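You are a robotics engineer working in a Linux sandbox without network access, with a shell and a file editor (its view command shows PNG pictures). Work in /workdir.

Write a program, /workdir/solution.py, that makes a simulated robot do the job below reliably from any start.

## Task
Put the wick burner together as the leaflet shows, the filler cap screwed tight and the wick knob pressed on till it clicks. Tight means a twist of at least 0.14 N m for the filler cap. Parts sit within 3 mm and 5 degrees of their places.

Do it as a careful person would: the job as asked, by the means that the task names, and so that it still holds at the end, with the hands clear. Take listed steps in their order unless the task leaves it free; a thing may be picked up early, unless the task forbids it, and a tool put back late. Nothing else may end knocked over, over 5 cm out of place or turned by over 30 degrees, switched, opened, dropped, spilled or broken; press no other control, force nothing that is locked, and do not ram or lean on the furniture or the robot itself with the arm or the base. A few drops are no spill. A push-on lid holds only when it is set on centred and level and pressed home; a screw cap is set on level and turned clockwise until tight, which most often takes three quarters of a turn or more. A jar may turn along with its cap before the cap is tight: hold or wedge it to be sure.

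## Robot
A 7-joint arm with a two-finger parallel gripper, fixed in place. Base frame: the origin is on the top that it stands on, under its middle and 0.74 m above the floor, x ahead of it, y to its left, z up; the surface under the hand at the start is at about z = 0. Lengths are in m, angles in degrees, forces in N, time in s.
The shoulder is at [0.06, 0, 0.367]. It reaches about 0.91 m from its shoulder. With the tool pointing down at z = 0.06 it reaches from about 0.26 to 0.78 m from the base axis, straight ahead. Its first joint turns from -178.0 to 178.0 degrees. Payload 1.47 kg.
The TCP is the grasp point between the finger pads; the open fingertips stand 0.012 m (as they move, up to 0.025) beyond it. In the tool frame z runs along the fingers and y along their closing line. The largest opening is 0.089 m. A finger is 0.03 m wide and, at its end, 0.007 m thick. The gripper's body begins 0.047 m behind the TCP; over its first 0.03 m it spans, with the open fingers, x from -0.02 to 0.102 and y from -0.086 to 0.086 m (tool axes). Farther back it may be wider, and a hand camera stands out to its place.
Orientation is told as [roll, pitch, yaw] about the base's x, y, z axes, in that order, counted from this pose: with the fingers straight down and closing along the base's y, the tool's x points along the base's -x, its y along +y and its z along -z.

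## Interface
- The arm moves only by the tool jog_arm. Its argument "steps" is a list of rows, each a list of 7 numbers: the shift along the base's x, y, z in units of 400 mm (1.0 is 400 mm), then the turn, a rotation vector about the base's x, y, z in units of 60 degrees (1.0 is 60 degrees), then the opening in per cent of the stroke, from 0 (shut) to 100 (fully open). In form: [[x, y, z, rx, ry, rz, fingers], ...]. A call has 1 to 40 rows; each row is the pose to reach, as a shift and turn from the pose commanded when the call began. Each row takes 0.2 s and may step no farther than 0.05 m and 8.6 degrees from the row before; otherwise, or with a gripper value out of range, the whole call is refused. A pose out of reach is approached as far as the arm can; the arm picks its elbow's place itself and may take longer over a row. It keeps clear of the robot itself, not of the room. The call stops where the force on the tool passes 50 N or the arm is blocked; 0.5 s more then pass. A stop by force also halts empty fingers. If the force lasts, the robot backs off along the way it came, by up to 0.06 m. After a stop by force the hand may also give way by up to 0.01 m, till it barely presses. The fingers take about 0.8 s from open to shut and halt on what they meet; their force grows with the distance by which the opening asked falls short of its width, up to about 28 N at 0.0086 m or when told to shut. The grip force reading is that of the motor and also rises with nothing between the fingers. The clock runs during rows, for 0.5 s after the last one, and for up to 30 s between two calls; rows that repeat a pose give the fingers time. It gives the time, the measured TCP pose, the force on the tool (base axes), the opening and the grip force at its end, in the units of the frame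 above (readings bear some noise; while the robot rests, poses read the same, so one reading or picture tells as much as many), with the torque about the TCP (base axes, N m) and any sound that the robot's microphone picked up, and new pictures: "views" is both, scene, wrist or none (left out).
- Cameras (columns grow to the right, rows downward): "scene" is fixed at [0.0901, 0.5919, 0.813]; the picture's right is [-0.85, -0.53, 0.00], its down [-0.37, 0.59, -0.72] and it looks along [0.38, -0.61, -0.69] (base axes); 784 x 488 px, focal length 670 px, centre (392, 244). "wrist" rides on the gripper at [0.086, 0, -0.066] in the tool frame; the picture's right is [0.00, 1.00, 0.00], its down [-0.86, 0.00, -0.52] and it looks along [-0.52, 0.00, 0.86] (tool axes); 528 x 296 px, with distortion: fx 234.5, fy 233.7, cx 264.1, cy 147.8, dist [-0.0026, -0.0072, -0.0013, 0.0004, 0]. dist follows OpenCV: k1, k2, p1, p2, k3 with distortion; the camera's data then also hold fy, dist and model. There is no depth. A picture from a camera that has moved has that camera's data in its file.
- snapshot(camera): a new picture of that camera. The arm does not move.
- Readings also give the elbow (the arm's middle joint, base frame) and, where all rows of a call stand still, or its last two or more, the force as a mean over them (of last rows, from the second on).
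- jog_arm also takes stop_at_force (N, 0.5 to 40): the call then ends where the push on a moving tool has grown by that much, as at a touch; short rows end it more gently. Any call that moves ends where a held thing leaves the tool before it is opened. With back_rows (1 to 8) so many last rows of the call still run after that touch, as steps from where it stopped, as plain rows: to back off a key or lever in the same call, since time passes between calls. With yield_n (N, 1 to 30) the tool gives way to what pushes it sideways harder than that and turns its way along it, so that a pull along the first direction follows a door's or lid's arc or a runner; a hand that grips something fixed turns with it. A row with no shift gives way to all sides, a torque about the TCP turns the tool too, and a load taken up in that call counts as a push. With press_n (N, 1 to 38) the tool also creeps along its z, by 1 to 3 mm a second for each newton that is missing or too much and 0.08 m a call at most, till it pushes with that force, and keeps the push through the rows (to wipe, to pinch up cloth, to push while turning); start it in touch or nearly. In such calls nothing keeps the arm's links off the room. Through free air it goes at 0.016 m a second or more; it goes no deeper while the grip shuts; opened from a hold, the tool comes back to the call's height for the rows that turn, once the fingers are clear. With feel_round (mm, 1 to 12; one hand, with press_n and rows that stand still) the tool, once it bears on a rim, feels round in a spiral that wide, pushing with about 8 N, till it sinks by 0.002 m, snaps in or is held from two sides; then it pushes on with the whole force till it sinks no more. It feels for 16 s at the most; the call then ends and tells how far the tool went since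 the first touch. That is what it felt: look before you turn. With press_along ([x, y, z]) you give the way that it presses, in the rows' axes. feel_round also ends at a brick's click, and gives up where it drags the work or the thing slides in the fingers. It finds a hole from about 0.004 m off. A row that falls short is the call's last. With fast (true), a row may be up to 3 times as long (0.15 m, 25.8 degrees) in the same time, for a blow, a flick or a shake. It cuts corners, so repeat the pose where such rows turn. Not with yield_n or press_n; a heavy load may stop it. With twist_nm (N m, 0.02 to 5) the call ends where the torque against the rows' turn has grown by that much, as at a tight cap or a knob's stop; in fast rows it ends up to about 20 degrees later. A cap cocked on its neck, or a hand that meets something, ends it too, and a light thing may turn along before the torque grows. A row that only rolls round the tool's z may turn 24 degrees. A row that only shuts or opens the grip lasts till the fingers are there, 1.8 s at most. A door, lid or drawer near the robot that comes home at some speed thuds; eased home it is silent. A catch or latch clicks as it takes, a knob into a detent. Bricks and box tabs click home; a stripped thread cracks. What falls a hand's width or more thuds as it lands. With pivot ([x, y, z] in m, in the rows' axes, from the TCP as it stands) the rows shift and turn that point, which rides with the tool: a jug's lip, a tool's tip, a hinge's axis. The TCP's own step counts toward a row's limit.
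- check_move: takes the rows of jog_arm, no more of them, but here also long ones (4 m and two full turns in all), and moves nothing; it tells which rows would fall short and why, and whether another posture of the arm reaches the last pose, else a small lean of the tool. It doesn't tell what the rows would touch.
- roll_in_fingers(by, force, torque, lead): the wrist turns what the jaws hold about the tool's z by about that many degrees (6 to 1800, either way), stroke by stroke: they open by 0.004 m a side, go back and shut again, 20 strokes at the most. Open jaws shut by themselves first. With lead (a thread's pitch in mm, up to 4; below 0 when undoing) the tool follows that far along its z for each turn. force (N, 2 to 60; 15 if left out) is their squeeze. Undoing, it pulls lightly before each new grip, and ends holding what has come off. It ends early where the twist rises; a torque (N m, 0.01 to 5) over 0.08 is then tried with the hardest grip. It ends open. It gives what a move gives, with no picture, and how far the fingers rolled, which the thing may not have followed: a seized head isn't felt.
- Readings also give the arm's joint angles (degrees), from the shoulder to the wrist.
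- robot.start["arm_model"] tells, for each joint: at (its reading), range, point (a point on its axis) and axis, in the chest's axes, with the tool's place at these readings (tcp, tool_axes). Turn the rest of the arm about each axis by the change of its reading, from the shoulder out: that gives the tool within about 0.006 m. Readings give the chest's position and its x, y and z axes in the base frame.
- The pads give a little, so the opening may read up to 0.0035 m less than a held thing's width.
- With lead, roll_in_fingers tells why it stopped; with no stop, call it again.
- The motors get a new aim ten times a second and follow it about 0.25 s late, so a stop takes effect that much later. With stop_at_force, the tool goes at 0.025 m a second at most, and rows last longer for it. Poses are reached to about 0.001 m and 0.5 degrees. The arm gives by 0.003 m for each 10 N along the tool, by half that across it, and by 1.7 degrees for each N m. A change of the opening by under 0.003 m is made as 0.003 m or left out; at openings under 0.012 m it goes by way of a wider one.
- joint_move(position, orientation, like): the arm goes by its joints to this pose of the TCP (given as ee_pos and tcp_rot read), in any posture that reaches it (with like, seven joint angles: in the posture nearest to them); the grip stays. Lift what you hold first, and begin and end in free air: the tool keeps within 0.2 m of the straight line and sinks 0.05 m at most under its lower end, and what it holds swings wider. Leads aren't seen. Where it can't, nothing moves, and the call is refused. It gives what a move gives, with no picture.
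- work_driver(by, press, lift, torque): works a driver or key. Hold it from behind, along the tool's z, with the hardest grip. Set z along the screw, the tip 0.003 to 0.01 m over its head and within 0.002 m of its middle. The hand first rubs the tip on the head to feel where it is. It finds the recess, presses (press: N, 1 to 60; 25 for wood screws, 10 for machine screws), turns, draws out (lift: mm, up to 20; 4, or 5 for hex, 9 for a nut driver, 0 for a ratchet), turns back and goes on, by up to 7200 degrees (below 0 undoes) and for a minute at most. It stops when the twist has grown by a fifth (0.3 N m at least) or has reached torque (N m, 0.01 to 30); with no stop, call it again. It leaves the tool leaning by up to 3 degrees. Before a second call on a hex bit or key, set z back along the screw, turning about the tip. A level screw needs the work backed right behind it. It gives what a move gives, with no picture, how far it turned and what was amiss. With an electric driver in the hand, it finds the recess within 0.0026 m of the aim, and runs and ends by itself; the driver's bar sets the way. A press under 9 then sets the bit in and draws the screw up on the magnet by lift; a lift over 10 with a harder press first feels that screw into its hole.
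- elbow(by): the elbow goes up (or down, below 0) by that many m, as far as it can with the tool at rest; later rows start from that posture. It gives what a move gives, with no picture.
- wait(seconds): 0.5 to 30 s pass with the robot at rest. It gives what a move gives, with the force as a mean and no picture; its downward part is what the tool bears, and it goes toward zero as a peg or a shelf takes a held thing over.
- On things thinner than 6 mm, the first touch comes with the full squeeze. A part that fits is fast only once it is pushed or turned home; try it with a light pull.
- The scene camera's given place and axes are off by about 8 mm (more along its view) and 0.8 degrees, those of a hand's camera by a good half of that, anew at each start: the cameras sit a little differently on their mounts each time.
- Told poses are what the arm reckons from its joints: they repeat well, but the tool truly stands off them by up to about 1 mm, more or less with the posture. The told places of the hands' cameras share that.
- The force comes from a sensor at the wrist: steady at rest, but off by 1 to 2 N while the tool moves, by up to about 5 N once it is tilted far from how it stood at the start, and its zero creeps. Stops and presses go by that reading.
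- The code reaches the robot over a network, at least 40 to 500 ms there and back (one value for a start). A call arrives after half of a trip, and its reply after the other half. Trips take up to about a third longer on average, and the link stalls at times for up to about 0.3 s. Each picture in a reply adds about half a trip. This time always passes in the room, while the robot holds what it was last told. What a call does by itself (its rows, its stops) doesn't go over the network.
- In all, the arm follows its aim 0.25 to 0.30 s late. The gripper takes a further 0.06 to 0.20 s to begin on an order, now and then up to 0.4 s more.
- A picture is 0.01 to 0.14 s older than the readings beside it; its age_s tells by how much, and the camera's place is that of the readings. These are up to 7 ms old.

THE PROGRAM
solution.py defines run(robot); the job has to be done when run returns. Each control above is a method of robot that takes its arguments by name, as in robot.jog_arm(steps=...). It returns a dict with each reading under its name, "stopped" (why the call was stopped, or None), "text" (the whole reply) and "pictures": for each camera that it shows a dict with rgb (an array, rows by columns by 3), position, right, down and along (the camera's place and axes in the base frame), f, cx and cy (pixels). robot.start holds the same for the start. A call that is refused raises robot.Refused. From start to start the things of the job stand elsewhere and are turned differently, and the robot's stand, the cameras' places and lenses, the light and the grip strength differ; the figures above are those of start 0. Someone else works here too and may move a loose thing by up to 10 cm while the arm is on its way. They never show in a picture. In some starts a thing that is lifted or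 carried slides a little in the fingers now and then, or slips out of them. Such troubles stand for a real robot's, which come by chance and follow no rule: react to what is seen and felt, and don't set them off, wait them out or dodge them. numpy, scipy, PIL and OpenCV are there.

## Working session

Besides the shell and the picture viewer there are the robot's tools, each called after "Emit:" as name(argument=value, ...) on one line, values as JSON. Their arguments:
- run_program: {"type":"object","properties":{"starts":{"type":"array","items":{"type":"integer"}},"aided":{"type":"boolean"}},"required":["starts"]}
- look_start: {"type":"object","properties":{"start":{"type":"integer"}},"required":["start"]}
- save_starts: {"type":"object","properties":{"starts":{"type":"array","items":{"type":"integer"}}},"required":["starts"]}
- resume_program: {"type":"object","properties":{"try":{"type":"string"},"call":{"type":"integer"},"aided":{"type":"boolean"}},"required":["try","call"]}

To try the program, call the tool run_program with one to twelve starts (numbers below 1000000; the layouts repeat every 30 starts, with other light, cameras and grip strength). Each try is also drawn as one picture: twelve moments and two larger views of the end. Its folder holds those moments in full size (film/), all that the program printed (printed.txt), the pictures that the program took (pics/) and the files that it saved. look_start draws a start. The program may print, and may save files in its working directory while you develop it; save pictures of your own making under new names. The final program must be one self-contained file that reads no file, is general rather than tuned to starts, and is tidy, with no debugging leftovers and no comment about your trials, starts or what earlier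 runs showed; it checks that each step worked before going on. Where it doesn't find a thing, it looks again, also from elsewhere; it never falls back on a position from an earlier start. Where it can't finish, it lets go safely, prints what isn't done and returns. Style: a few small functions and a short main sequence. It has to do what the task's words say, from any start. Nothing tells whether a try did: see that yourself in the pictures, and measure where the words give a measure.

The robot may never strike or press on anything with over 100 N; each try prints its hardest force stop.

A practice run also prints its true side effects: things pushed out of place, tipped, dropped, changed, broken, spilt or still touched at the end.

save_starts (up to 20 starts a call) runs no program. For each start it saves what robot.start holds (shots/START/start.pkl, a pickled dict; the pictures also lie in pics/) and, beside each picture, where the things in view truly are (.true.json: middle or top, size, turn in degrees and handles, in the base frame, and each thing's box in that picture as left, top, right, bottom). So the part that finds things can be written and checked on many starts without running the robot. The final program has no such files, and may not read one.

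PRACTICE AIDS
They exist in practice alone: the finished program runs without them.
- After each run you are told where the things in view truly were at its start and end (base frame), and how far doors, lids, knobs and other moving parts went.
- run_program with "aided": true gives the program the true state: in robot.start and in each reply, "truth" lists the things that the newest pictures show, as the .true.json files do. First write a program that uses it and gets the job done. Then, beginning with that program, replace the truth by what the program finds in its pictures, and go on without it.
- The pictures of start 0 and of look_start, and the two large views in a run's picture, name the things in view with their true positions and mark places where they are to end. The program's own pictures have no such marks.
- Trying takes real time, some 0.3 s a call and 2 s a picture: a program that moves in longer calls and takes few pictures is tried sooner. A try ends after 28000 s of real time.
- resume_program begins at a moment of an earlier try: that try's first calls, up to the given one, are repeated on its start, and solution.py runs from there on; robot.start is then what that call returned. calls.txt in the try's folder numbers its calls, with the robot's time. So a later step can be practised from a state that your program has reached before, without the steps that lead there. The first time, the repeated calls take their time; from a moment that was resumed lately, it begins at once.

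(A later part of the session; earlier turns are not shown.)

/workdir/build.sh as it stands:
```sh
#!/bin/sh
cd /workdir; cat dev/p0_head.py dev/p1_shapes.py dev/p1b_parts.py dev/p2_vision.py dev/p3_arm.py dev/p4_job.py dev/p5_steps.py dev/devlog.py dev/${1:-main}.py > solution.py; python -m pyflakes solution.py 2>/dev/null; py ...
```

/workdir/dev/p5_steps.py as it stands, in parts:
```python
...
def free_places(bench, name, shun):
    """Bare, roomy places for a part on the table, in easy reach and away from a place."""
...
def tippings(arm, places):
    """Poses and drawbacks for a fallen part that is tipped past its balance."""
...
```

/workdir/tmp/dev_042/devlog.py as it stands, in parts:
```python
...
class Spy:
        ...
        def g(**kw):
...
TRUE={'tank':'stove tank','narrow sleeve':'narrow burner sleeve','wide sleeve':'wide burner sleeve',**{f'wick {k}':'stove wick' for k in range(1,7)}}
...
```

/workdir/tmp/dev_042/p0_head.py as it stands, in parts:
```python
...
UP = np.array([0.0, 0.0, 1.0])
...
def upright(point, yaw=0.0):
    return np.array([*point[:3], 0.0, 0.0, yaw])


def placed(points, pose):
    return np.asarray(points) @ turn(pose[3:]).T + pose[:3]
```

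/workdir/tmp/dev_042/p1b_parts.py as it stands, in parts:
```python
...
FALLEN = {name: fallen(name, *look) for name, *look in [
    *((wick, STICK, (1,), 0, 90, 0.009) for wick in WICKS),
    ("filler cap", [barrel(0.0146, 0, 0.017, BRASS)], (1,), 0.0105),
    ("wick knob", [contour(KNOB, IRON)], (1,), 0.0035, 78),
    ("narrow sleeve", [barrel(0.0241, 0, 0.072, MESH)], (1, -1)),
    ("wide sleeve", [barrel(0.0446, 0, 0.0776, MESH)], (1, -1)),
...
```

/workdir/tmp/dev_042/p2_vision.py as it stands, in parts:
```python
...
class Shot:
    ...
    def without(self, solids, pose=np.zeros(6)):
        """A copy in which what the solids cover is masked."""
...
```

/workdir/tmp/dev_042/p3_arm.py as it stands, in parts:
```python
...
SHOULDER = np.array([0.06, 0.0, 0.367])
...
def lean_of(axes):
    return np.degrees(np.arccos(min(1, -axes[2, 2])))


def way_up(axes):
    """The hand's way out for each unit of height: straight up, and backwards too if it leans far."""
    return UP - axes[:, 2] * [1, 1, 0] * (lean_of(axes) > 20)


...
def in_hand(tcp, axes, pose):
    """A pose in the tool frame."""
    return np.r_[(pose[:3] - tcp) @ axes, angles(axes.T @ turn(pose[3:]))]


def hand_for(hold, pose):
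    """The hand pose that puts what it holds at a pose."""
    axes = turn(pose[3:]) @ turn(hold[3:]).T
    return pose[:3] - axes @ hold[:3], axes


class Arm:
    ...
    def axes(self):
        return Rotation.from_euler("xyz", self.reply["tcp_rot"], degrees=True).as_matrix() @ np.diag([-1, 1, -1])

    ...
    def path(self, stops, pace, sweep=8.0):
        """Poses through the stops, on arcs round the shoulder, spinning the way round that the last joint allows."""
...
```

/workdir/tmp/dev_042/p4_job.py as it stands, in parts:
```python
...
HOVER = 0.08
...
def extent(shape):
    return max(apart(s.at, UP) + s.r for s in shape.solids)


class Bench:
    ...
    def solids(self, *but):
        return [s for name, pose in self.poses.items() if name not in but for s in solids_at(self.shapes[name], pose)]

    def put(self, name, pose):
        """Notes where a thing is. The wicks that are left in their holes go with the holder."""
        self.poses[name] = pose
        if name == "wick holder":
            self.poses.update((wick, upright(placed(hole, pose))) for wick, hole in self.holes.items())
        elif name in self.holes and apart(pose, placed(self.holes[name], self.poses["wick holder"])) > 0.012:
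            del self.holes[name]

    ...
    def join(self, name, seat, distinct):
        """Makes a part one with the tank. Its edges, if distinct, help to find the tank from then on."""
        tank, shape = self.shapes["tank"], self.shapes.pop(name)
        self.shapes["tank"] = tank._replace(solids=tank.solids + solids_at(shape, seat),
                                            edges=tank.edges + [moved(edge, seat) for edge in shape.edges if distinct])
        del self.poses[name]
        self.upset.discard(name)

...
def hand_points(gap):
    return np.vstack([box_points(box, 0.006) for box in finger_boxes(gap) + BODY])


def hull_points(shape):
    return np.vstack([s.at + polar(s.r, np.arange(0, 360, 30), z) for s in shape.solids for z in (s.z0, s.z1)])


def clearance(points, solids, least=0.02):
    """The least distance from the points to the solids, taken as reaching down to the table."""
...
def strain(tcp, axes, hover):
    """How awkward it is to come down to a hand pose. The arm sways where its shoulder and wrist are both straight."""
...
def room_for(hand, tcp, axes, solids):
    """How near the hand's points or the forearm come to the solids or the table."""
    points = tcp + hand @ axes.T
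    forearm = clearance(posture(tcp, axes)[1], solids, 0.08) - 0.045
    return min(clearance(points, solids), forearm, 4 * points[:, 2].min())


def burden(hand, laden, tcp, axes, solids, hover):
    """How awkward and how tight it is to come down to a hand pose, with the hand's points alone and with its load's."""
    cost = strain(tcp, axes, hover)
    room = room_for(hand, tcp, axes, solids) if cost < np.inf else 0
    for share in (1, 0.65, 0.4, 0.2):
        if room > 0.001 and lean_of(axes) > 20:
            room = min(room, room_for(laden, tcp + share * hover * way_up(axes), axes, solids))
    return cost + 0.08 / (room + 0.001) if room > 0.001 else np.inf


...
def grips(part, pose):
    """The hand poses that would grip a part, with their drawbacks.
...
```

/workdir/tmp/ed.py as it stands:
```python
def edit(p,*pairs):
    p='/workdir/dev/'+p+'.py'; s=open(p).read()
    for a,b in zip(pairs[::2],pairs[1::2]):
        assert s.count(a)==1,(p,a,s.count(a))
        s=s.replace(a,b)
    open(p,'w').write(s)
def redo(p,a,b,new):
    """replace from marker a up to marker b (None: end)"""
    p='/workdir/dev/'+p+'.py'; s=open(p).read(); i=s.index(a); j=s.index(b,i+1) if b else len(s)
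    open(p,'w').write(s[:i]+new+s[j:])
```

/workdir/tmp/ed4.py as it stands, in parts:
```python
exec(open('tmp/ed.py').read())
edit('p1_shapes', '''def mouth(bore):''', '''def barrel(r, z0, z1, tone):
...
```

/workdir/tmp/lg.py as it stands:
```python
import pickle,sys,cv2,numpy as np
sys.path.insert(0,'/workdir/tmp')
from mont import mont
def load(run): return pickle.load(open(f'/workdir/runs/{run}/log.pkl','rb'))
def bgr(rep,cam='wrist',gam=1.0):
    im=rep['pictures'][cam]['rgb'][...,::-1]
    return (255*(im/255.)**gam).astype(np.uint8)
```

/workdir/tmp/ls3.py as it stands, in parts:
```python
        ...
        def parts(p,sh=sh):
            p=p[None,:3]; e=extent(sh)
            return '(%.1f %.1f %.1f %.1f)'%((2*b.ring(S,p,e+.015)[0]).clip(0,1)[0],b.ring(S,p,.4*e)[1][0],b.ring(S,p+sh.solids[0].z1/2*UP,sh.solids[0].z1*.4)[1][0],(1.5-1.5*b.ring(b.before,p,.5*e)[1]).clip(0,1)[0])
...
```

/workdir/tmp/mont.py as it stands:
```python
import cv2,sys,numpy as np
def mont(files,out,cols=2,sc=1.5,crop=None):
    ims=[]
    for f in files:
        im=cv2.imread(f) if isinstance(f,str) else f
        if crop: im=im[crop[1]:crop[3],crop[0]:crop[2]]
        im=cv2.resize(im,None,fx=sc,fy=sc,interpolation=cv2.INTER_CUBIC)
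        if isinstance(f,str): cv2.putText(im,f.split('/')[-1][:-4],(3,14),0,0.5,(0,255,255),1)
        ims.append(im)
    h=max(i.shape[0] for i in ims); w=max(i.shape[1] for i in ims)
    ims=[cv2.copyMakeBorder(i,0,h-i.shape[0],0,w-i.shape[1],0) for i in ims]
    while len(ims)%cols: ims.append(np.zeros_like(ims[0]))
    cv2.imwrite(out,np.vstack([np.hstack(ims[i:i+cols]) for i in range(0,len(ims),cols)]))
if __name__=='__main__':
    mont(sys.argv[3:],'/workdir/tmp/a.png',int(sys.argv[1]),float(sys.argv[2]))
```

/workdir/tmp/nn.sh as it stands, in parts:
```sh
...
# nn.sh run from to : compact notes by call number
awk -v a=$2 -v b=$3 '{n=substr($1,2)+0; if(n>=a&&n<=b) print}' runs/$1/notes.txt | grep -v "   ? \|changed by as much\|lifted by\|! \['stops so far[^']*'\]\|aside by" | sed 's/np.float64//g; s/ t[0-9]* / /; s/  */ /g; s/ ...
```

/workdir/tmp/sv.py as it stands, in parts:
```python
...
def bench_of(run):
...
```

```bash
cd /workdir && cat dev/p0_head.py dev/p2_vision.py; cat tmp/tp.py | head -50
```

```text
"""Assembles the wick burner in the leaflet's order: wicks, filler cap, knob, sleeves, spreader, shield, pan support.

Lengths are in m and angles in degrees. A pose is [x, y, z, rotation vector] in the base frame, with the
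origin at the middle of a part's foot. The hand is aimed by its heading (the way its camera sticks out) and
its lean about the closing line (above 0 the camera rises).
"""
from collections import namedtuple
from contextlib import suppress
from copy import copy
from operator import itemgetter

import cv2
import numpy as np
from scipy.linalg import null_space
from scipy.optimize import least_squares
from scipy.spatial.transform import Rotation

UP = np.array([0.0, 0.0, 1.0])
first = itemgetter(0)


class Trouble(Exception):
    """A step did not work."""


class Blocked(Trouble):
    """There is no way for the hand."""


class Lost(Trouble):
    """A part has left the fingers or its seat."""

    def __init__(self, name, place):
        super().__init__(f"the {name} has slipped away")
        self.name, self.place = name, place


def turn(vector):
    return Rotation.from_rotvec(vector, degrees=True).as_matrix()


def angles(matrix):
    return Rotation.from_matrix(matrix).as_rotvec(degrees=True)


def polar(radius, angle, z=0.0):
    angle = np.radians(angle)
    return np.stack(np.broadcast_arrays(radius * np.cos(angle), radius * np.sin(angle), z), -1)


def bearing(vector):
    return np.degrees(np.arctan2(vector[1], vector[0]))


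def wrap(angle, period=360):
    return (angle + period / 2) % period - period / 2


def apart(a, b):
    """Level distance."""
    return np.linalg.norm(np.asarray(a)[..., :2] - np.asarray(b)[..., :2], axis=-1)


def upright(point, yaw=0.0):
    return np.array([*point[:3], 0.0, 0.0, yaw])


def placed(points, pose):
    return np.asarray(points) @ turn(pose[3:]).T + pose[:3]


# ---------------------------------------------------------------- seeing

def sample(image, pixels, mode):
    if not pixels.size:
        return np.zeros(pixels.shape[:2] + image.shape[2:])
    return cv2.remap(image, pixels.astype(np.float32), None, mode, borderMode=cv2.BORDER_REPLICATE)


class Shot:
    """A picture with its camera. mount is the camera's true offset: shift and turn in its own axes."""

    def __init__(self, picture, mount=np.zeros(6), masked=()):
        self.data, self.mount = picture, mount
        rgb = cv2.GaussianBlur(picture["rgb"].astype(np.float32), (0, 0), 0.6)
        grey = np.log(rgb.mean(-1) + 8)
        self.layers = np.dstack([rgb, 600 * cv2.blur(np.abs(grey - cv2.medianBlur(grey, 5)), (3, 3))])
        self.free = np.zeros(grey.shape, np.uint8)
        self.free[3:-3, 3:-3] = 1
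        for corners in masked:
            self.mask(corners)

    def mask(self, corners):
        hull = cv2.convexHull(np.int32(self.project(corners).round()))
        cv2.fillConvexPoly(self.free, hull, 0)
        cv2.polylines(self.free, [hull], True, 0, 5)

    def without(self, solids, pose=np.zeros(6)):
        """A copy in which what the solids cover is masked."""
        shot, around = copy(self), np.arange(0, 360, 15)
        shot.free = self.free.copy()
        for s in solids:
            for sector in around[:, None] + [0, 15] if s.bore else [around]:
                corners = np.vstack([polar(r, sector, z) for r in (s.bore, s.r) for z in (s.z0, s.z1)])
                shot.mask(placed(s.at + corners, pose))
        return shot

    def camera(self, mount=None):
        mount = self.mount if mount is None else mount
        axes = np.array([self.data[k] for k in ("right", "down", "along")]).T
        return self.data["position"] + axes @ mount[:3], axes @ turn(mount[3:])

    def project(self, points, mount=None):
        eye, axes = self.camera(mount)
        seen = (points - eye) @ axes
        x, y = np.moveaxis(np.clip(seen[..., :2] / np.maximum(seen[..., 2:], 1e-3), -1.6, 1.6), -1, 0)
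        k1, k2, p1, p2, k3 = self.data.get("dist", np.zeros(5))
        r2 = x * x + y * y
        gain = 1 + r2 * (k1 + r2 * (k2 + r2 * k3))
        column = self.data["f"] * (x * gain + 2 * p1 * x * y + p2 * (r2 + 2 * x * x))
        row = self.data.get("fy", self.data["f"]) * (y * gain + p1 * (r2 + 2 * y * y) + 2 * p2 * x * y)
        return np.stack([column + self.data["cx"], row + self.data["cy"]], -1)

    def colour(self, pixels):
        return sample(self.layers, pixels, cv2.INTER_LINEAR)

    def hue(self, pixels):
        colour = np.log(self.colour(pixels)[..., :3] + 8)
        return colour - colour.mean(-1, keepdims=True)

    def shows(self, pixels):
        return sample(self.free, pixels, cv2.INTER_NEAREST) > 0

    def covers(self, points):
        """Whether the points lie in the picture or near it."""
        return (np.abs(self.project(points) / self.free.shape[::-1] - 0.5) < 0.68).all(-1)

    def contrast(self, pixels, normals, tones, width):
        """How much more of its tone the inner side of each edge has, from -1 to 1."""
        step = np.log((self.colour(pixels - width * normals) + 8) / (self.colour(pixels + width * normals) + 8))
        return np.tanh((step * tones).sum(-1) / 0.15)


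def hidden(points, eye, solids, margin=-3e-4):
    """Which points any of the solids, grown by the margin, hides from the eye."""
    if not solids:
        return np.zeros(len(points), bool)
    r, z0, z1, at, bore = (np.array(values) for values in zip(*solids))
    start, ray = points[:, None] - at, (eye - points)[:, None]
    low, high = np.sort([(z - start[..., 2]) / ray[..., 2] for z in (z0 - margin, z1 + margin)], 0).clip(0, 1)
    nearest = (-(start * ray)[..., :2].sum(-1) / (ray[..., :2] ** 2).sum(-1)).clip(low, high)
    least, *ends = (apart(start, -along[..., None] * ray) for along in (nearest, low, high))
    return ((high > low) & (least < r + margin) & (np.maximum(*ends) > bore - margin)).any(1)


def outline(shape, pose, shot):
    """The edges that a shot shows of a shape: points in the shape's frame, outward normals in the picture, tones."""
    eye = (shot.camera()[0] - pose[:3]) @ turn(pose[3:])
    points, along, outward, tones = (np.concatenate(part) for part in zip(*(edge(eye) for edge in shape.edges)))
    pixels, ahead, beside = (shot.project(placed(points + 1e-4 * d, pose)) for d in (0, along, outward))
    normals = (ahead - pixels)[:, ::-1] * [1, -1]
    normals *= np.sign(((beside - pixels) * normals).sum(1, keepdims=True))
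    normals /= np.linalg.norm(normals, axis=1, keepdims=True) + 1e-12
    clear = ~hidden(points + 0.001 * (eye - points) / np.linalg.norm(eye), eye, [] if shape.rough else shape.solids)
    return points[clear], normals[clear], tones[clear]


def match(shape, pose, shots, shifts=np.zeros((1, 3)), slack=0.0):
    """How well the shape's edges show, up to 1, at each shift from the pose, if they may be off by slack."""
    total, weight = np.zeros((2, len(shifts)))
    for shot in shots:
        if shot.covers(pose[:3] + shifts).any():
            points, normals, tones = outline(shape, pose, shot)
            pixels = shot.project(placed(points, pose) + shifts[:, None])
            shown = shot.shows(pixels) / max(len(points), 1)
            width = 1.2 + slack * shot.data["f"] / np.linalg.norm(shot.camera()[0] - pose[:3])
            total += (shot.contrast(pixels, normals, tones, width) * shown).sum(1)
            weight += shown.sum(1)
    return total / (weight + 0.2 * len(shots))


def search(shape, shots, middle, span, step, yaws, merit=lambda places: 1):
    """Upright poses within span of middle at which the shape shows well, the best first. merit weighs places."""
    def grid(count, pitch):
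        ticks = (np.arange(count) - (count - 1) / 2) * pitch
        return np.array([(x, y, 0) for x in ticks for y in ticks])

    tiles = int(np.ceil(span / min(15 * step, 0.1)))
    count = int(np.ceil(2 * span / step / tiles))
    shifts, found = grid(count, step), []
    for tile in middle[:3] + grid(tiles, count * step):
        weights = merit(tile + shifts)
        for yaw in yaws if np.max(weights) > 0.3 else ():
            scores = weights * match(shape, upright(tile, yaw), shots, shifts, 0.4 * step)
            found.append((scores.max(), upright(tile + shifts[scores.argmax()], yaw)))
    return [pose for _, pose in sorted(found, key=first, reverse=True)]


def trace(shape, pose, shot, reach):
    """Pairs points of the shape's outline with the nearest fitting edge pixels within reach."""
    points, normals, tones = outline(shape, pose, shot)
    offsets = np.arange(-reach, reach + 0.1, 0.25)
    across = normals[:, None]
    pixels = shot.project(placed(points, pose))[:, None] + offsets[:, None] * across
    slope = np.linalg.norm((shot.colour(pixels - 0.6 * across) - shot.colour(pixels + 0.6 * across))[..., :3], axis=-1)
    peak = (slope[:, 1:-1] >= slope[:, :-2]) & (slope[:, 1:-1] > slope[:, 2:])
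    fitting = shot.contrast(pixels, across, tones[:, None], 1.0) > 0.25
    merit = (slope * fitting * shot.shows(pixels) / (1 + (offsets / reach) ** 2))[:, 1:-1] * peak
    each, best = np.arange(len(points)), merit.argmax(1) + 1
    before, top, after = (slope[each, best + k] for k in (-1, 0, 1))
    nudge = 0.125 * (after - before) / np.maximum(2 * top - before - after, 1e-6)
    good = merit.max(1) > 3
    return points[good], normals[good], (pixels[each, best] + nudge[:, None] * normals)[good]


def refine(shape, pose, shots, freedom, reaches=(4, 2.5, 1.5, 1.5)):
    """Fits the pose to the pictures. Each row of freedom is a way in which it may differ, at its likely size."""
    def changed(x):
        change = x @ freedom
        return np.r_[pose[:3] + change[:3], angles(turn(change[3:]) @ turn(pose[3:]))]

    def misfit(x):
        return np.concatenate([((shot.project(placed(points, changed(x))) - pixels) * normals).sum(1)
                               for shot, (points, normals, pixels) in zip(shots, pairs)] + [0.5 * x])

    x = np.zeros(len(freedom))
    for reach in reaches:
        pairs = [trace(shape, changed(x), shot, reach) for shot in shots]
        x = least_squares(misfit, x, loss="soft_l1", f_scale=0.2 * reach, xtol=1e-4).x
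    return changed(x)


LEVEL = np.diag([0.01, 0.01, 0, 0, 0, 5])[[0, 1, 5]]
LOOSE = np.diag([0.01, 0.01, 0.01, 2, 2, 5])


def spot(shape, shots, near, span, swing=0):
    """The match and the upright pose of a shape whose pose is nearly known."""
    steps = int(min(swing, shape.period / 2) / 4)
    yaws = near[5] + 4 * np.arange(-steps, steps + 1)
    poses = [refine(shape, pose, shots, LEVEL[:2 + (shape.period > 1)])
             for pose in search(shape, shots, near, span, 0.002, yaws)[:2]]
    return max([(match(shape, pose, shots)[0], pose) for pose in poses], key=first)


def find(shape, shots, near, span, merit=lambda places: 1, swing=180):
    """The match and the upright pose of a shape within span of a place and within swing of its turn."""
    turns = wrap(np.arange(0, shape.period, shape.swing), shape.period)
    yaws = near[5] + turns[np.abs(turns) <= swing]
    found = [spot(shape, shots, pose, shape.pitch, min(swing, 0.6 * shape.swing))
             for pose in search(shape, shots, near, span, shape.pitch, yaws, merit)[:4]]
    return max([(score * np.max(merit(pose[None, :3])), pose) for score, pose in found], key=first, default=(0, near))


# offline: tipping plans on all layouts
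import sys; sys.path.insert(0,'/workdir/tmp')
from sv import *
import time,json
def choose(options,gap,solids,hover,laden=None):
    hand=hand_points(gap); laden=hand if laden is None else np.vstack([hand,laden])
    R=[(burden(hand,laden,t,a,solids,hover)+d,k) for k,(t,a,d) in enumerate(options)]
    R=sorted(r for r in R if r[0]<np.inf); return R
class A: pass
for d in sorted(glob.glob('/workdir/runs/02[56]_*'))[int(sys.argv[1])::4]:
    run=d.split('/')[-1]; b,T,L,m=bench_of(run); out=[]
    for o in [*PARTS,'wick holder']:
        on=TRUE.get(o,o)
        if o not in WICKS and on in T: b.put(o,upright([*T[on][0]['centre'][:2],0],T[on][0]['yaw'] if o=='wick holder' else 0))
    for name in ('wick 1','filler cap','wick knob','narrow sleeve'):
        t0=time.time(); part=FALLEN[name][0]; b.parts[name],b.shapes[name]=part,part.shape
        places=[upright(at,y) for at in free_places(b,name,SHOULDER) for y in range(0,360,20)]; S=b.solids(name)
        rel=sorted(relayings(part,places,S),key=lambda e:e[1]); p,c=rel[0]
        G=list(grips(part,p)); R=choose(G,part.width+.01,S,HOVER)
        t,a,dr=G[R[0][1]]; arm=A(); arm.part=part; arm.hold=in_hand(t,a,p)
        O=list(tippings(arm,places)); R2=choose([(*hand_for(arm.hold,q+upright(.002*UP)),dd) for q,dd in O],part.width+.006,S,HOVER,placed(hull_points(part.shape),arm.hold))
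        t2,a2=hand_for(arm.hold,O[R2[0][1]][0]) if R2 else (t,a)
        out.append('%s: %d relay, grip %.0f, %d tips %.0f/%.0f r%.2f %.0fs'%(name[-6:],sum(c<1500 for _,c in rel),np.degrees(np.arcsin(a[2,0])),len(R2),np.degrees(np.arcsin(a2[2,0])),twist_of(t2,a2),apart(t2,SHOULDER),time.time()-t0))
        b.poses.pop(name); b.shapes[name]=PARTS[name].shape
    print(run[9:],int(run[9:])%30,' | '.join(out),flush=True)
```

```bash
cd /workdir && cat tmp/sv.py | head -50; grep -n "leaflet" runs/042_start177/notes.txt | head -3; sed -n '/^#526/,/^#534/p' runs/042_start177/notes.txt | cut -c1-220; sed -n '/^#952/,/^#958/p' runs/042_start177/notes.txt | cut -c1-220; grep "^#95[2-8]\|^#100[0-4]" runs/042_start177/notes.txt | cut -c1-200
```

```text
# offline: true vs best false score of every part in the saved scans
import sys,glob,re; sys.path.insert(0,'/workdir/tmp')
from lg import *
exec(open('/workdir/solution.py').read())
def shot_of(r,mount):
    axes=Rotation.from_euler("xyz", r["tcp_rot"], degrees=True).as_matrix() @ np.diag([-1, 1, -1])
    return Shot(r['pictures']['wrist'],mount,[np.array(r['ee_pos'])+box_points(b,1)@axes.T for b in finger_boxes(r['finger_gap'])])
def bench_of(run):
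    L=load(run); mount=[r for t,r in L if t=='mount'][0]; b=Bench()
    est=[e for t,r in L if isinstance(r,dict) for e in r.get('est',[])]
    b.put('tank',[e[2] for e in est if e[1]=='calibrated'][0])
    b.shots=[shot_of(r,mount) for t,r in L if t=='scan'][:5]
    rings=[s.project(b.tank[:3]+polar(0.16,np.arange(0,360,3))[None]) for s in b.shots]
    b.hue=np.median(np.vstack([s.hue(r)[s.shows(r)] for s,r in zip(b.shots,rings)]),0)
    b.put('leaflet',[e[2] for e in est if e[0]=='leaflet'][0])
    T={}
    for t,r in L[:14]:
        if isinstance(r,dict): T.update(things(r))
    return b,T,L,mount
def what(T,q):
    d,n=min((apart(t['centre'],q),n) for n in T for t in T[n])
    return '('+(n[:9] if d<.05 else '%.2f,%.2f'%tuple(q[:2]))+')'
if __name__=='__main__':
  for d in sorted(glob.glob('/workdir/runs/02[56]_*'))[int(sys.argv[1])::2]:
    run=d.split('/')[-1]; b,T,L,m=bench_of(run); out=[]
    for name in ("wind shield","filler cap","pan support","flame spreader","wick holder","wide sleeve","narrow sleeve","wick knob"):
        c=np.array(T[TRUE.get(name,name)][0]['centre'])
        s,p=b.seek(name,b.shots,upright(c),0.02)
        b.shapes['x']=Shape([Solid(extent(b.shapes[name])+.004,0,max(z.z1 for z in b.shapes[name].solids)+.003)],[]); b.poses['x']=p
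        f,q=b.seek(name,b.shots,b.tank,0.55); del b.poses['x']
        b.put(name,p); out.append('%s %.2f/%.2f%s'%(name.split()[name.startswith(('wi','pan','f')) and name!='wide sleeve'][:4],s,f,what(T,q) if f>.7*s else ''))
    print(run,' '.join(out),flush=True)
8:#28 t59 leaflet 0.40 [ 0.461 -0.243  0.   ] true-est [0.9 0.9 0. ] tilt 0 yaw -178.0 [ 0.  0. 92.] (old)
#954 t1819 wide sleeve lifted by grip [ 0.156 -0.355  0.079] true-est [ 1.6  1.5 -9.9] tilt 92 yaw 170.0 [ 0.   0.2 -1.3] 
#958 t1833 chose #0 of 21 twist -69 lean -34 room 14.8 posture [56. 84. 59.] [  5.  50. -10.  79.  41.  73.  47.]
#958 t1833 aside at [ 0.6597  0.193   0.      0.      0.     20.    ]
#1001 t1913    ? row 6, 7, 8, 9 (row 6: joint 7 at its end (1 is at the shoulder); short by 0.028 m and 77.0 
#1004 t1922 chose #1 of 16 twist 73 lean -34 room 20.0 posture [54. 89. 56.] [ 30.  47.  11.  84. -43.  69. -49.]
#1004 t1922 aside at [  0.6597   0.193    0.       0.       0.     200.    ]
```

```bash
cd /workdir && cat > tmp/tw.py <<'E'
# offline: tipping plans for lying wide sleeve / shield
import sys; sys.path.insert(0,'/workdir/tmp')
from sv import *
import time
class A: pass
def choose(options,gap,solids,hover,laden=None):
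    hand=hand_points(gap); laden=hand if laden is None else np.vstack([hand,laden])
    R=[(burden(hand,laden,t,a,solids,hover)+d,k) for k,(t,a,d) in enumerate(options)]
    return sorted(r for r in R if r[0]<np.inf)
def setup(run,names):
    b,T,L,m=bench_of(run)
    for o in names:
        on=TRUE.get(o,o)
        if on in T: b.put(o,upright([*T[on][0]['centre'][:2],0],T[on][0]['yaw'] if o=='wick holder' else 0))
    b.before=[s.without(b.solids()) for s in b.shots]
    return b,T
if __name__=='__main__':
    run=sys.argv[1]; name='wide sleeve'
    b,T=setup(run,['wind shield','pan support','flame spreader','wick holder',name])
    part=FALLEN[name][0]; b.parts[name],b.shapes[name]=part,part.shape
    print(part.tilts,part.brink,extent(part.shape))
    spots=free_places(b,name,SHOULDER); print(spots[:,:2].round(3).tolist())
    places=[upright(at,y) for at in spots for y in range(0,360,20)]; S=b.solids(name)
    p=upright([.7,0,0],0)
    for t,a,dr in list(grips(part,p))[:4]:
        arm=A(); arm.part=part; arm.hold=in_hand(t,a,p)
        O=list(tippings(arm,places)); H=[(*hand_for(arm.hold,q+upright(.002*UP)),dd) for q,dd in O]
        st=[strain(t2,a2,HOVER) for t2,a2,_ in H]
        print('grip lean %.0f'%np.degrees(np.arcsin(a[2,0])),'leans',sorted({round(float(np.copysign(lean_of(h[1]),h[1][2,0]))) for h in H}),len(O),'strain ok',np.isfinite(st).sum(),'free',len(choose(H,part.width+.006,S,HOVER,placed(hull_points(part.shape),arm.hold))))
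E
python tmp/tw.py 042_start177
```

```text
[90. 82. 74. 66.] 0.0388 0.05911514188429222
[[0.688, -0.046], [0.69, -0.024]]
grip lean -34 leans [-124, -116, -108, -100, 32, 40, 48, 56] 288 strain ok 47 free 0
grip lean 35 leans [-55, -47, -39, -31, 101, 109, 117, 125] 288 strain ok 19 free 0
grip lean -34 leans [-124, -116, -108, -100, 32, 40, 48, 56] 288 strain ok 45 free 0
grip lean 35 leans [-55, -47, -39, -31, 101, 109, 117, 125] 288 strain ok 20 free 0
```

```bash
cd /workdir && cat tmp/sl2.py | head -30; python tmp/sl2.py 2>&1 | tail -70 | cut -c1-150
```

```text
import glob,re,sys,pickle,numpy as np
sys.path.insert(0,'tmp')
from lg import load
TRUE={'narrow sleeve':'narrow burner sleeve','wide sleeve':'wide burner sleeve'}
for d in sorted(sum([glob.glob('runs/0%s_*'%k) for k in sys.argv[1:]],[])):
    M=[l for l in open(d+'/moves.txt') if 'left the tool' in l]
    if not M: continue
    N=open(d+'/notes.txt').read().split('\n'); L=[r for t,r in load(d[5:]) if isinstance(r,dict) and 'call' in r]
    for m in M:
        n=int(m.split()[0][1:]); pos=eval(re.search(r'\[[^]]*\]',m).group())
        name=[re.search(r't\d+ (.*) look',l).group(1) for l in N if ' look ' in l and int(l.split()[0][1:])<n][-1]
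        tn=TRUE.get(name,'stove wick' if name[-1].isdigit() else name)
        nxt=[int(l.split()[0][1:]) for l in N if ' gap ' in l and int(l.split()[0][1:])>n][:1] or [9999]
        T=[t for r in L if n<r['call']<nxt[0] for t in r.get('truth') or [] if t['name']==tn and (tn!='stove wick' or t['tilt']>20)]
        t=T[-1] if T else None
        print(d[5:8],d[14:],name,'at',np.round(pos,2),'->',t and (np.round(t['centre'],2),t['tilt'],'moved %.2f'%np.hypot(*(np.array(t['centre'][:2])-pos[:2]))))
```

```bash
cd /workdir && python tmp/sl2.py 20 21 22 23 24 25 26 30 31 33 42 2>&1 | sed 's/array//; s/np.float64//g' | cut -c1-130; du -sh runs; df -h . | tail -1
```

```text
Traceback (most recent call last):
  File "/workdir/tmp/sl2.py", line 6, in <module>
    M=[l for l in open(d+'/moves.txt') if 'left the tool' in l]
                  ~~~~^^^^^^^^^^^^^^^^
FileNotFoundError: [Errno 2] No such file or directory: 'runs/022_start9/moves.txt'
12G	runs
/dev/vda        252G   14G   69G  17% /
```

```bash
cd /workdir && python tmp/sl2.py 25 26 30 31 33 42 2>&1 | sed 's/array//; s/np.float64//g' | cut -c1-130
```

```text
025 61 wick knob at [ 0.13 -0.37  0.06] -> (([ 0.11, -0.35,  0.01]), 78, 'moved 0.03')
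025 62 flame spreader at [0.75 0.09 0.08] -> (([0.74, 0.08, 0.01]), 0, 'moved 0.01')
025 76 filler cap at [ 0.52 -0.27  0.06] -> (([ 0.52, -0.27,  0.01]), 0, 'moved 0.00')
025 78 wind shield at [ 0.25 -0.16  0.14] -> (([ 0.28, -0.12,  0.05]), 0, 'moved 0.06')
026 103 narrow sleeve at [0.57 0.43 0.11] -> (([0.56, 0.44, 0.04]), 0, 'moved 0.01')
026 103 pan support at [0.72 0.15 0.3 ] -> (([0.73, 0.09, 0.01]), 0, 'moved 0.07')
026 75 wind shield at [ 0.24 -0.2   0.41] -> (([-0.  , -0.31,  0.05]), 180, 'moved 0.27')
026 82 pan support at [0.69 0.37 0.11] -> (([0.64, 0.35, 0.01]), 0, 'moved 0.05')
026 90 filler cap at [0.78 0.01 0.33] -> (([0.8 , 0.02, 0.01]), 180, 'moved 0.02')
026 90 filler cap at [ 0.64 -0.31  0.32] -> (([ 0.66, -0.28,  0.01]), 180, 'moved 0.03')
026 90 filler cap at [ 0.66 -0.28  0.11] -> None
026 90 filler cap at [ 0.64 -0.27  0.06] -> (([ 0.64, -0.27,  0.01]), 180, 'moved 0.00')
026 93 wide sleeve at [ 0.71 -0.08  0.34] -> (([-0.9 ,  1.93, -0.7 ]), 90, 'moved 2.58')
026 94 wide sleeve at [ 0.69 -0.07  0.33] -> (([ 0.68, -0.11,  0.04]), 0, 'moved 0.04')
026 95 filler cap at [0.81 0.07 0.06] -> (([0.81, 0.07, 0.01]), 0, 'moved 0.00')
030 122 wick knob at [ 0.5  -0.17  0.33] -> (([ 0.83, -0.3 ,  0.01]), 78, 'moved 0.35')
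030 126 flame spreader at [ 0.36 -0.53  0.34] -> (([ 0.47, -0.5 ,  0.01]), 0, 'moved 0.12')
030 126 flame spreader at [ 0.47 -0.5   0.23] -> (([ 0.46, -0.54,  0.01]), 0, 'moved 0.04')
030 129 narrow sleeve at [ 0.68 -0.36  0.16] -> (([ 0.56, -0.41,  0.03]), 89, 'moved 0.13')
030 130 wick knob at [ 0.6  -0.22  0.13] -> (([ 0.6 , -0.1 ,  0.01]), 79, 'moved 0.11')
031 136 filler cap at [ 0.62 -0.28  0.11] -> None
031 136 filler cap at [ 0.62 -0.29  0.06] -> (([ 0.63, -0.3 ,  0.01]), 180, 'moved 0.02')
031 136 filler cap at [ 0.46 -0.24  0.11] -> (([ 0.46, -0.24,  0.01]), 0, 'moved 0.00')
031 137 wick 5 at [ 0.51 -0.17  0.35] -> (([ 0.53, -0.19,  0.01]), 90, 'moved 0.02')
031 140 narrow sleeve at [ 0.64 -0.05  0.37] -> (([ 0.59, -0.34,  0.02]), 90, 'moved 0.29')
031 140 wide sleeve at [ 0.69 -0.17  0.35] -> (([ 0.81, -0.3 ,  0.04]), 180, 'moved 0.18')
031 141 wick 6 at [0.52 0.   0.35] -> (([0.52, 0.01, 0.01]), 90, 'moved 0.01')
031 142 filler cap at [0.46 0.55 0.24] -> (([0.47, 0.56, 0.01]), 180, 'moved 0.01')
031 142 pan support at [0.6  0.41 0.32] -> (([0.56, 0.46, 0.01]), 180, 'moved 0.07')
033 147 wind shield at [ 0.25 -0.1   0.19] -> (([ 0.21, -0.11,  0.05]), 0, 'moved 0.04')
033 151 pan support at [ 0.77 -0.14  0.06] -> (([ 0.73, -0.2 ,  0.01]), 0, 'moved 0.07')
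033 153 flame spreader at [0.69 0.01 0.34] -> (([ 0.67, -0.36,  0.01]), 0, 'moved 0.37')
033 153 flame spreader at [ 0.64 -0.09  0.34] -> (([ 0.75, -0.27,  0.01]), 0, 'moved 0.21')
042 170 flame spreader at [0.74 0.07 0.27] -> (([0.81, 0.07, 0.01]), 0, 'moved 0.08')
042 177 wide sleeve at [ 0.61 -0.06  0.38] -> (([ 0.74, -0.13,  0.04]), 90, 'moved 0.14')
```

```bash
cd /workdir && python - <<'E'
exec(open('tmp/ed.py').read())
edit('p4_job', '''            room = min(room, room_for(laden, tcp + share * hover * way_up(axes), axes, solids))
''', '''            room = clearance(tcp + share * hover * way_up(axes) + laden @ axes.T, solids, room)
''')
E
./build.sh; python tmp/tw.py 042_start177
cat > tmp/tw2.py <<'E'
import sys; sys.path.insert(0,'/workdir/tmp')
from tw import *
runs={}
for d in sorted(glob.glob('/workdir/runs/0[234]*_start*/log.pkl')):
    r=d.split('/')[-2]
    if r[:3] in ('025','026','030','031','033','042'): runs[int(r[9:])%30]=r
order=['narrow sleeve','wide sleeve','flame spreader','wind shield','pan support']
for k in sorted(runs)[int(sys.argv[1])::2]:
    out=[]
    for name in ('narrow sleeve','wide sleeve','wind shield'):
        b,T=setup(runs[k],order[order.index(name):]+['wick holder'])
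        part=FALLEN[name][0]; b.parts[name],b.shapes[name]=part,part.shape
        spots=free_places(b,name,SHOULDER); places=[upright(at,y) for at in spots for y in range(0,360,20)]; S=b.solids(name)
        p=upright([.7,0,0],0); res=[]
        for lean in (-34,35):
            t,a,dr=[g for g in grips(part._replace(play=0),p) if abs(np.degrees(np.arcsin(g[1][2,0]))-lean)<1][0]
            arm=A(); arm.part=part; arm.hold=in_hand(t,a,p)
            H=[(*hand_for(arm.hold,q+upright(.002*UP)),dd) for q,dd in tippings(arm,places)]
            res.append(len(choose(H,part.width+.006,S,HOVER,placed(hull_points(part.shape),arm.hold))))
        out.append('%s %2d pl %s'%(name[:4],len(spots),res))
    print(k,' | '.join(out),flush=True)
E
(python tmp/tw2.py 0 > tmp/o0.txt 2>&1 &  python tmp/tw2.py 1 > tmp/o1.txt 2>&1; wait); sort -n tmp/o0.txt tmp/o1.txt
```

```text
[90. 82. 74. 66.] 0.0388 0.05911514188429222
[[0.688, -0.046], [0.69, -0.024]]
grip lean -34 leans [-124, -116, -108, -100, 32, 40, 48, 56] 288 strain ok 47 free 35
grip lean 35 leans [-55, -47, -39, -31, 101, 109, 117, 125] 288 strain ok 19 free 11
grip lean -34 leans [-124, -116, -108, -100, 32, 40, 48, 56] 288 strain ok 45 free 32
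grip lean 35 leans [-55, -47, -39, -31, 101, 109, 117, 125] 288 strain ok 20 free 18
0 narr 16 pl [8, 4] | wide 17 pl [293, 47] | wind 12 pl [340, 76]
1 narr 24 pl [93, 102] | wide 15 pl [223, 300] | wind  3 pl [82, 18]
2 narr 24 pl [75, 91] | wide 20 pl [246, 348] | wind  7 pl [106, 134]
3 narr 30 pl [69, 36] | wide 26 pl [391, 249] | wind  6 pl [156, 62]
4 narr 24 pl [33, 2] | wide 27 pl [340, 78] | wind 13 pl [258, 46]
5 narr  9 pl [7, 3] | wide 15 pl [244, 27] | wind  8 pl [210, 34]
6 narr  5 pl [13, 15] | wide  7 pl [88, 67] | wind  5 pl [148, 28]
7 narr 24 pl [51, 9] | wide 29 pl [499, 110] | wind  9 pl [243, 53]
8 narr 13 pl [9, 2] | wide  8 pl [60, 10] | wind  6 pl [143, 29]
9 narr 17 pl [38, 2] | wide 20 pl [357, 74] | wind  5 pl [141, 32]
10 narr 23 pl [32, 3] | wide 19 pl [214, 40] | wind 11 pl [243, 46]
11 narr 15 pl [25, 1] | wide 22 pl [375, 60] | wind 11 pl [296, 51]
12 narr 27 pl [137, 163] | wide 23 pl [389, 221] | wind 10 pl [283, 50]
13 narr 23 pl [76, 72] | wide 18 pl [176, 203] | wind 14 pl [246, 51]
14 narr  8 pl [35, 26] | wide 12 pl [202, 80] | wind  6 pl [170, 39]
15 narr 53 pl [106, 164] | wide 40 pl [475, 778] | wind 26 pl [450, 1092]
16 narr 29 pl [50, 56] | wide 19 pl [249, 277] | wind  7 pl [196, 34]
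17 narr 30 pl [120, 136] | wide 22 pl [351, 334] | wind  6 pl [159, 80]
18 narr 27 pl [18, 12] | wide 14 pl [56, 18] | wind 13 pl [295, 63]
19 narr  5 pl [2, 5] | wide  8 pl [141, 44] | wind  8 pl [225, 46]
20 narr 29 pl [24, 1] | wide 30 pl [303, 61] | wind 18 pl [317, 63]
21 narr 13 pl [7, 1] | wide 10 pl [129, 18] | wind  7 pl [180, 34]
22 narr 39 pl [92, 28] | wide 33 pl [478, 292] | wind 17 pl [441, 115]
23 narr 16 pl [23, 0] | wide  8 pl [87, 14] | wind  6 pl [157, 30]
24 narr 11 pl [21, 1] | wide  7 pl [109, 12] | wind  7 pl [200, 31]
25 narr 10 pl [51, 57] | wide 13 pl [214, 95] | wind  5 pl [141, 26]
26 narr 16 pl [51, 38] | wide 18 pl [332, 70] | wind  6 pl [170, 32]
27 narr  6 pl [4, 1] | wide  2 pl [35, 11] | wind 10 pl [279, 64]
28 narr 26 pl [123, 181] | wide 19 pl [274, 424] | wind  9 pl [223, 173]
29 narr 19 pl [16, 1] | wide 34 pl [344, 65] | wind 19 pl [363, 56]
```

```bash
cd /workdir && cat dev/e14.py; cat dev/p1_shapes.py | sed -n 1,97p
```

```text
PLAN = []
RNG = []


def place(arm, bench, name):
    fetch(arm, bench, name)
    if name in PLAN:
        PLAN.remove(name); rng = RNG[0]
        places = [p for p in bench.tank[:3] + polar(rng.uniform(0.13, 0.28, 300), rng.uniform(0, 360, 300))
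                  if clearance(p[None], bench.solids(name), 0.2) > 0.015 + extent(PARTS[name].shape) and 0.25 < apart(p, SHOULDER) < 0.68
                  and bench.ring(bench.shots, p[None], 0.03)[0] > 0.7 and (p - bench.tank[:3]) @ polar(1, bench.outward + 90) < 0.08]
        p = places[0]; axes = attitude(bearing(p - SHOULDER))
        tcp = p + rng.uniform(0.2, 0.3) * UP - (axes @ arm.hold[:3]) * [1, 1, 0]
        arm.travel(tcp - 0.02 * UP, axes)
        width, arm.part = arm.part.width, None
        arm.opening = width + 0.012
        way = polar(0.008, rng.uniform(0, 360), 0.005)
        arm.jog([(arm.tcp + k * way, turn(k * polar(2.5, 77)) @ axes) for k in range(1, 5)])
        note("FORCED DROP", name, arm.carried[:3])
        raise Lost(name, arm.carried)
    set_aside(arm, bench, SHOULDER)


def inspect(arm, bench, name): note("RECOVERED", name)
def screw_tight(arm, bench, name): pass
press_home = screw_tight


def run(robot):
    RNG.append(np.random.default_rng(int(robot.start["pictures"]["scene"]["rgb"].sum())))
    names = ["wick 1", "wick knob", "narrow sleeve", ["filler cap", "flame spreader", "wind shield"][RNG[0].integers(3)]]
    PLAN[:] = names
    robot = Spy(robot)
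    arm, bench = Arm(robot), Bench()
    try:
        survey(arm, bench)
        for name in names:
            note("=====", name)
            if robot.last["time_s"] > 2200: break
            try:
                fit(arm, bench, name)
            except Trouble as t:
                print("NOT DONE", t); withdraw(arm, bench); bench.upset.clear()
        withdraw(arm, bench)
    finally:
        dump()
# ---------------------------------------------------------------- the things' shapes

# A solid is an upright cylinder or tube. An edge gives, for a place of the eye, points on it with their directions
# along it and outward, and the tone of which its inner side has more. A shape is searched for in steps of pitch and,
# over the period in which it repeats itself, of swing. The solids of a rough shape only enclose it.
Solid = namedtuple("Solid", "r z0 z1 at bore", defaults=(np.zeros(3), 0.0))
Shape = namedtuple("Shape", "solids edges pitch period swing rough", defaults=(0.004, 1, 1, False))
# A tone weighs a picture's red, green, blue and grain.
LIGHT, BRASS, RED, GRAIN = np.array([[1 / 3, 1 / 3, 1 / 3, 0], [0.5, 0.3, -0.8, 0], [1, -1, 0, 0], [0, 0, 0, 1]])
DARK, GREEN = -LIGHT, -RED
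STEEL, IRON, MESH = LIGHT / 2 - BRASS, DARK / 4 - BRASS, GRAIN / 5 - 2 * BRASS


def rim(r, z, tone, half=0, at=np.zeros(3)):
    """A level circle; half keeps the part that faces the eye (1) or faces away (-1)."""
    outward = polar(1, np.linspace(0, 360, int(16 + 800 * r), endpoint=False))
    points = at + r * outward + z * UP
    along, tones = np.cross(UP, outward), np.tile(tone, (len(points), 1))

    def edge(eye):
        keep = half * ((eye - points) * outward).sum(1) >= 0
        return points[keep], along[keep], outward[keep], tones[keep]
    return edge


def line(start, end, outward, tone):
    count = int(3 + 150 * np.linalg.norm(end - start))
    along = (end - start) / np.linalg.norm(end - start)
    return np.linspace(start, end, count), *(np.tile(v, (count, 1)) for v in (along, outward, tone))


def face(start, end, height, tone):
    """An upright face on the right of a line. Its lower edge shows if the eye sees the face, else its upper edge."""
    outward = polar(1, bearing(end - start) - 90)
    lower, upper = (line(start + z * UP, end + z * UP, outward, tone) for z in (0, height))
    return lambda eye: lower if (eye - start) @ outward > 0 else upper


def block(length, width, height, tone):
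    corners = np.array([(1, 1, 0), (-1, 1, 0), (-1, -1, 0), (1, -1, 0)]) * [length, width, 0] / 2
    return [face(corners[k - 1], corners[k], height, tone) for k in range(4)]


def flanks(r, z0, z1, tone, at=np.zeros(3)):
    """The two lines that bound an upright cylinder."""
    def edge(eye):
        spread = np.degrees(np.arccos(r / max(r, apart(eye, at))))
        sides = polar(1, bearing(eye - at) + np.array([-spread, spread]))
        lines = [line(at + r * side + z0 * UP, at + r * side + z1 * UP, side, tone) for side in sides]
        return [np.concatenate(part)[:None if spread else 0] for part in zip(*lines)]
    return edge


def contour(profile, tone):
    """The outline of a convex turned part whose corners have these radii and heights."""
    corners = np.vstack([polar(r, np.arange(0, 360, 10), z) for r, z in profile])
    middle, shares = corners.mean(0), np.arange(40) / 40

    def edge(eye):
        flat = (corners - eye) @ null_space([middle - eye]) / ((corners - eye) @ (middle - eye))[:, None]
        ring = cv2.convexHull(np.float32(flat), returnPoints=False).ravel()
        way = apart(flat[ring], flat[np.roll(ring, 1)]).cumsum()
        points, ahead = (np.transpose([np.interp(shares + step, way / way[-1], x, period=1) for x in corners[ring].T])
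                         for step in (0, 0.005))
        return points, ahead - points, points - middle, np.tile(tone, (len(points), 1))
    return edge


def barrel(r, z0, z1, tone):
    return contour([(r, z0), (r, z1)], tone)


def mouth(bore):
    """The dark hole in a part's foot, which shows only from below."""
    hole = rim(bore, 0, DARK)
    return lambda eye: [values[:None if eye[2] < -0.3 * apart(eye, UP) else 0] for values in hole(eye)]


def blade(angle, r, z, tone):
    """The two faces of an arm of the pan support."""
    ends, beside = polar(np.array([r, 0.066]), angle, z), polar(0.00275, angle - 90)
    return [face(*(ends + beside), 0.0106, tone), face(*(ends[::-1] - beside), 0.0106, tone)]


def moved(edge, pose):
    axes = turn(pose[3:])

    def moved_edge(eye):
        points, along, outward, tones = edge((eye - pose[:3]) @ axes)
        return points @ axes.T + pose[:3], along @ axes.T, outward @ axes.T, tones
    return moved_edge


def solids_at(shape, pose):
    return [s._replace(at=placed(s.at, pose) * [1, 1, 0], z0=s.z0 + pose[2], z1=s.z1 + pose[2]) for s in shape.solids]
```

```bash
cd /workdir && cat tmp/pv.py | head -30; python tmp/pv.py 042_start177:714,735,760,948,992,1035; python - <<'E'
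import sys; sys.path.insert(0,'tmp')
from lg import *
L=load('042_start177')
for t,r in L:
    if isinstance(r,dict) and r.get('call') in (474,714,735,760,992):
        print(r['call'],[x for x in r['truth'] if 'wide' in x['name']],[(e[1],e[2].round(4)) for e in r.get('est',[])])
E
```

```text
# usage: pv.py run:call[,call..] ...  -> montage of wrist pictures
import sys; sys.path.insert(0,'/workdir/tmp')
from lg import *
ims=[]
for a in sys.argv[1:]:
    run,cs=a.split(':'); L=load(run)
    for c in cs.split(','):
        t,r=min([(t,r) for t,r in L if isinstance(r,dict) and 'call' in r],key=lambda e:abs(e[1]['call']-int(c)))
        im=bgr(r,gam=.75).copy(); cv2.putText(im,'%s #%d %s'%(run[9:],r['call'],t),(3,12),0,.45,(0,255,255),1); ims.append(im)
n=3 if len(ims)>4 or len(ims)==3 else 2
while len(ims)%n: ims.append(ims[0]*0)
cv2.imwrite('/workdir/tmp/a.png',np.vstack([np.hstack(ims[k:k+n]) for k in range(0,len(ims),n)]))
474 [{'name': 'wide burner sleeve', 'centre': [0.717, -0.003, 0.039], 'size': [0.09, 0.09, 0.078], 'yaw': -178.0, 'tilt': 0, 'foot_top_z': [0.0, 0.078]}] [('look 0.52 drawback 0 width 6', array([ 7.17100e-01, -2.10000e-03,  0.00000e+00,  0.00000e+00,
        0.00000e+00,  9.38545e+01]))]
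714 [{'name': 'wide burner sleeve', 'centre': [0.721, -0.022, 0.044], 'size': [0.09, 0.09, 0.078], 'yaw': 101.0, 'tilt': 90, 'foot_top_z': [-0.009, 0.097]}] [('look 0.27 drawback 70 width 6', array([ 7.18700e-01, -2.46000e-02,  0.00000e+00,  0.00000e+00,
        0.00000e+00, -6.95943e+01]))]
735 [{'name': 'wide burner sleeve', 'centre': [0.726, -0.012, 0.044], 'size': [0.09, 0.09, 0.078], 'yaw': 101.0, 'tilt': 90, 'foot_top_z': [-0.009, 0.097]}] [('look 0.16 drawback 70 width 6', array([ 7.29800e-01, -1.93000e-02,  0.00000e+00,  0.00000e+00,
        0.00000e+00, -6.19001e+01]))]
760 [{'name': 'wide burner sleeve', 'centre': [0.726, -0.011, 0.044], 'size': [0.09, 0.09, 0.078], 'yaw': 99.0, 'tilt': 90, 'foot_top_z': [-0.009, 0.097]}] [('look 0.20 drawback 70 width 6', array([ 7.2620e-01, -1.4300e-02,  0.0000e+00,  0.0000e+00,  0.0000e+00,
       -7.5983e+01]))]
992 [{'name': 'wide burner sleeve', 'centre': [0.659, 0.194, 0.045], 'size': [0.09, 0.09, 0.078], 'yaw': -161.0, 'tilt': 90, 'foot_top_z': [-0.01, 0.1]}] [('look 0.30 drawback 0 width 6', array([   0.6594,    0.195 ,    0.    ,   -0.    ,   -0.    , -160.5637]))]
```

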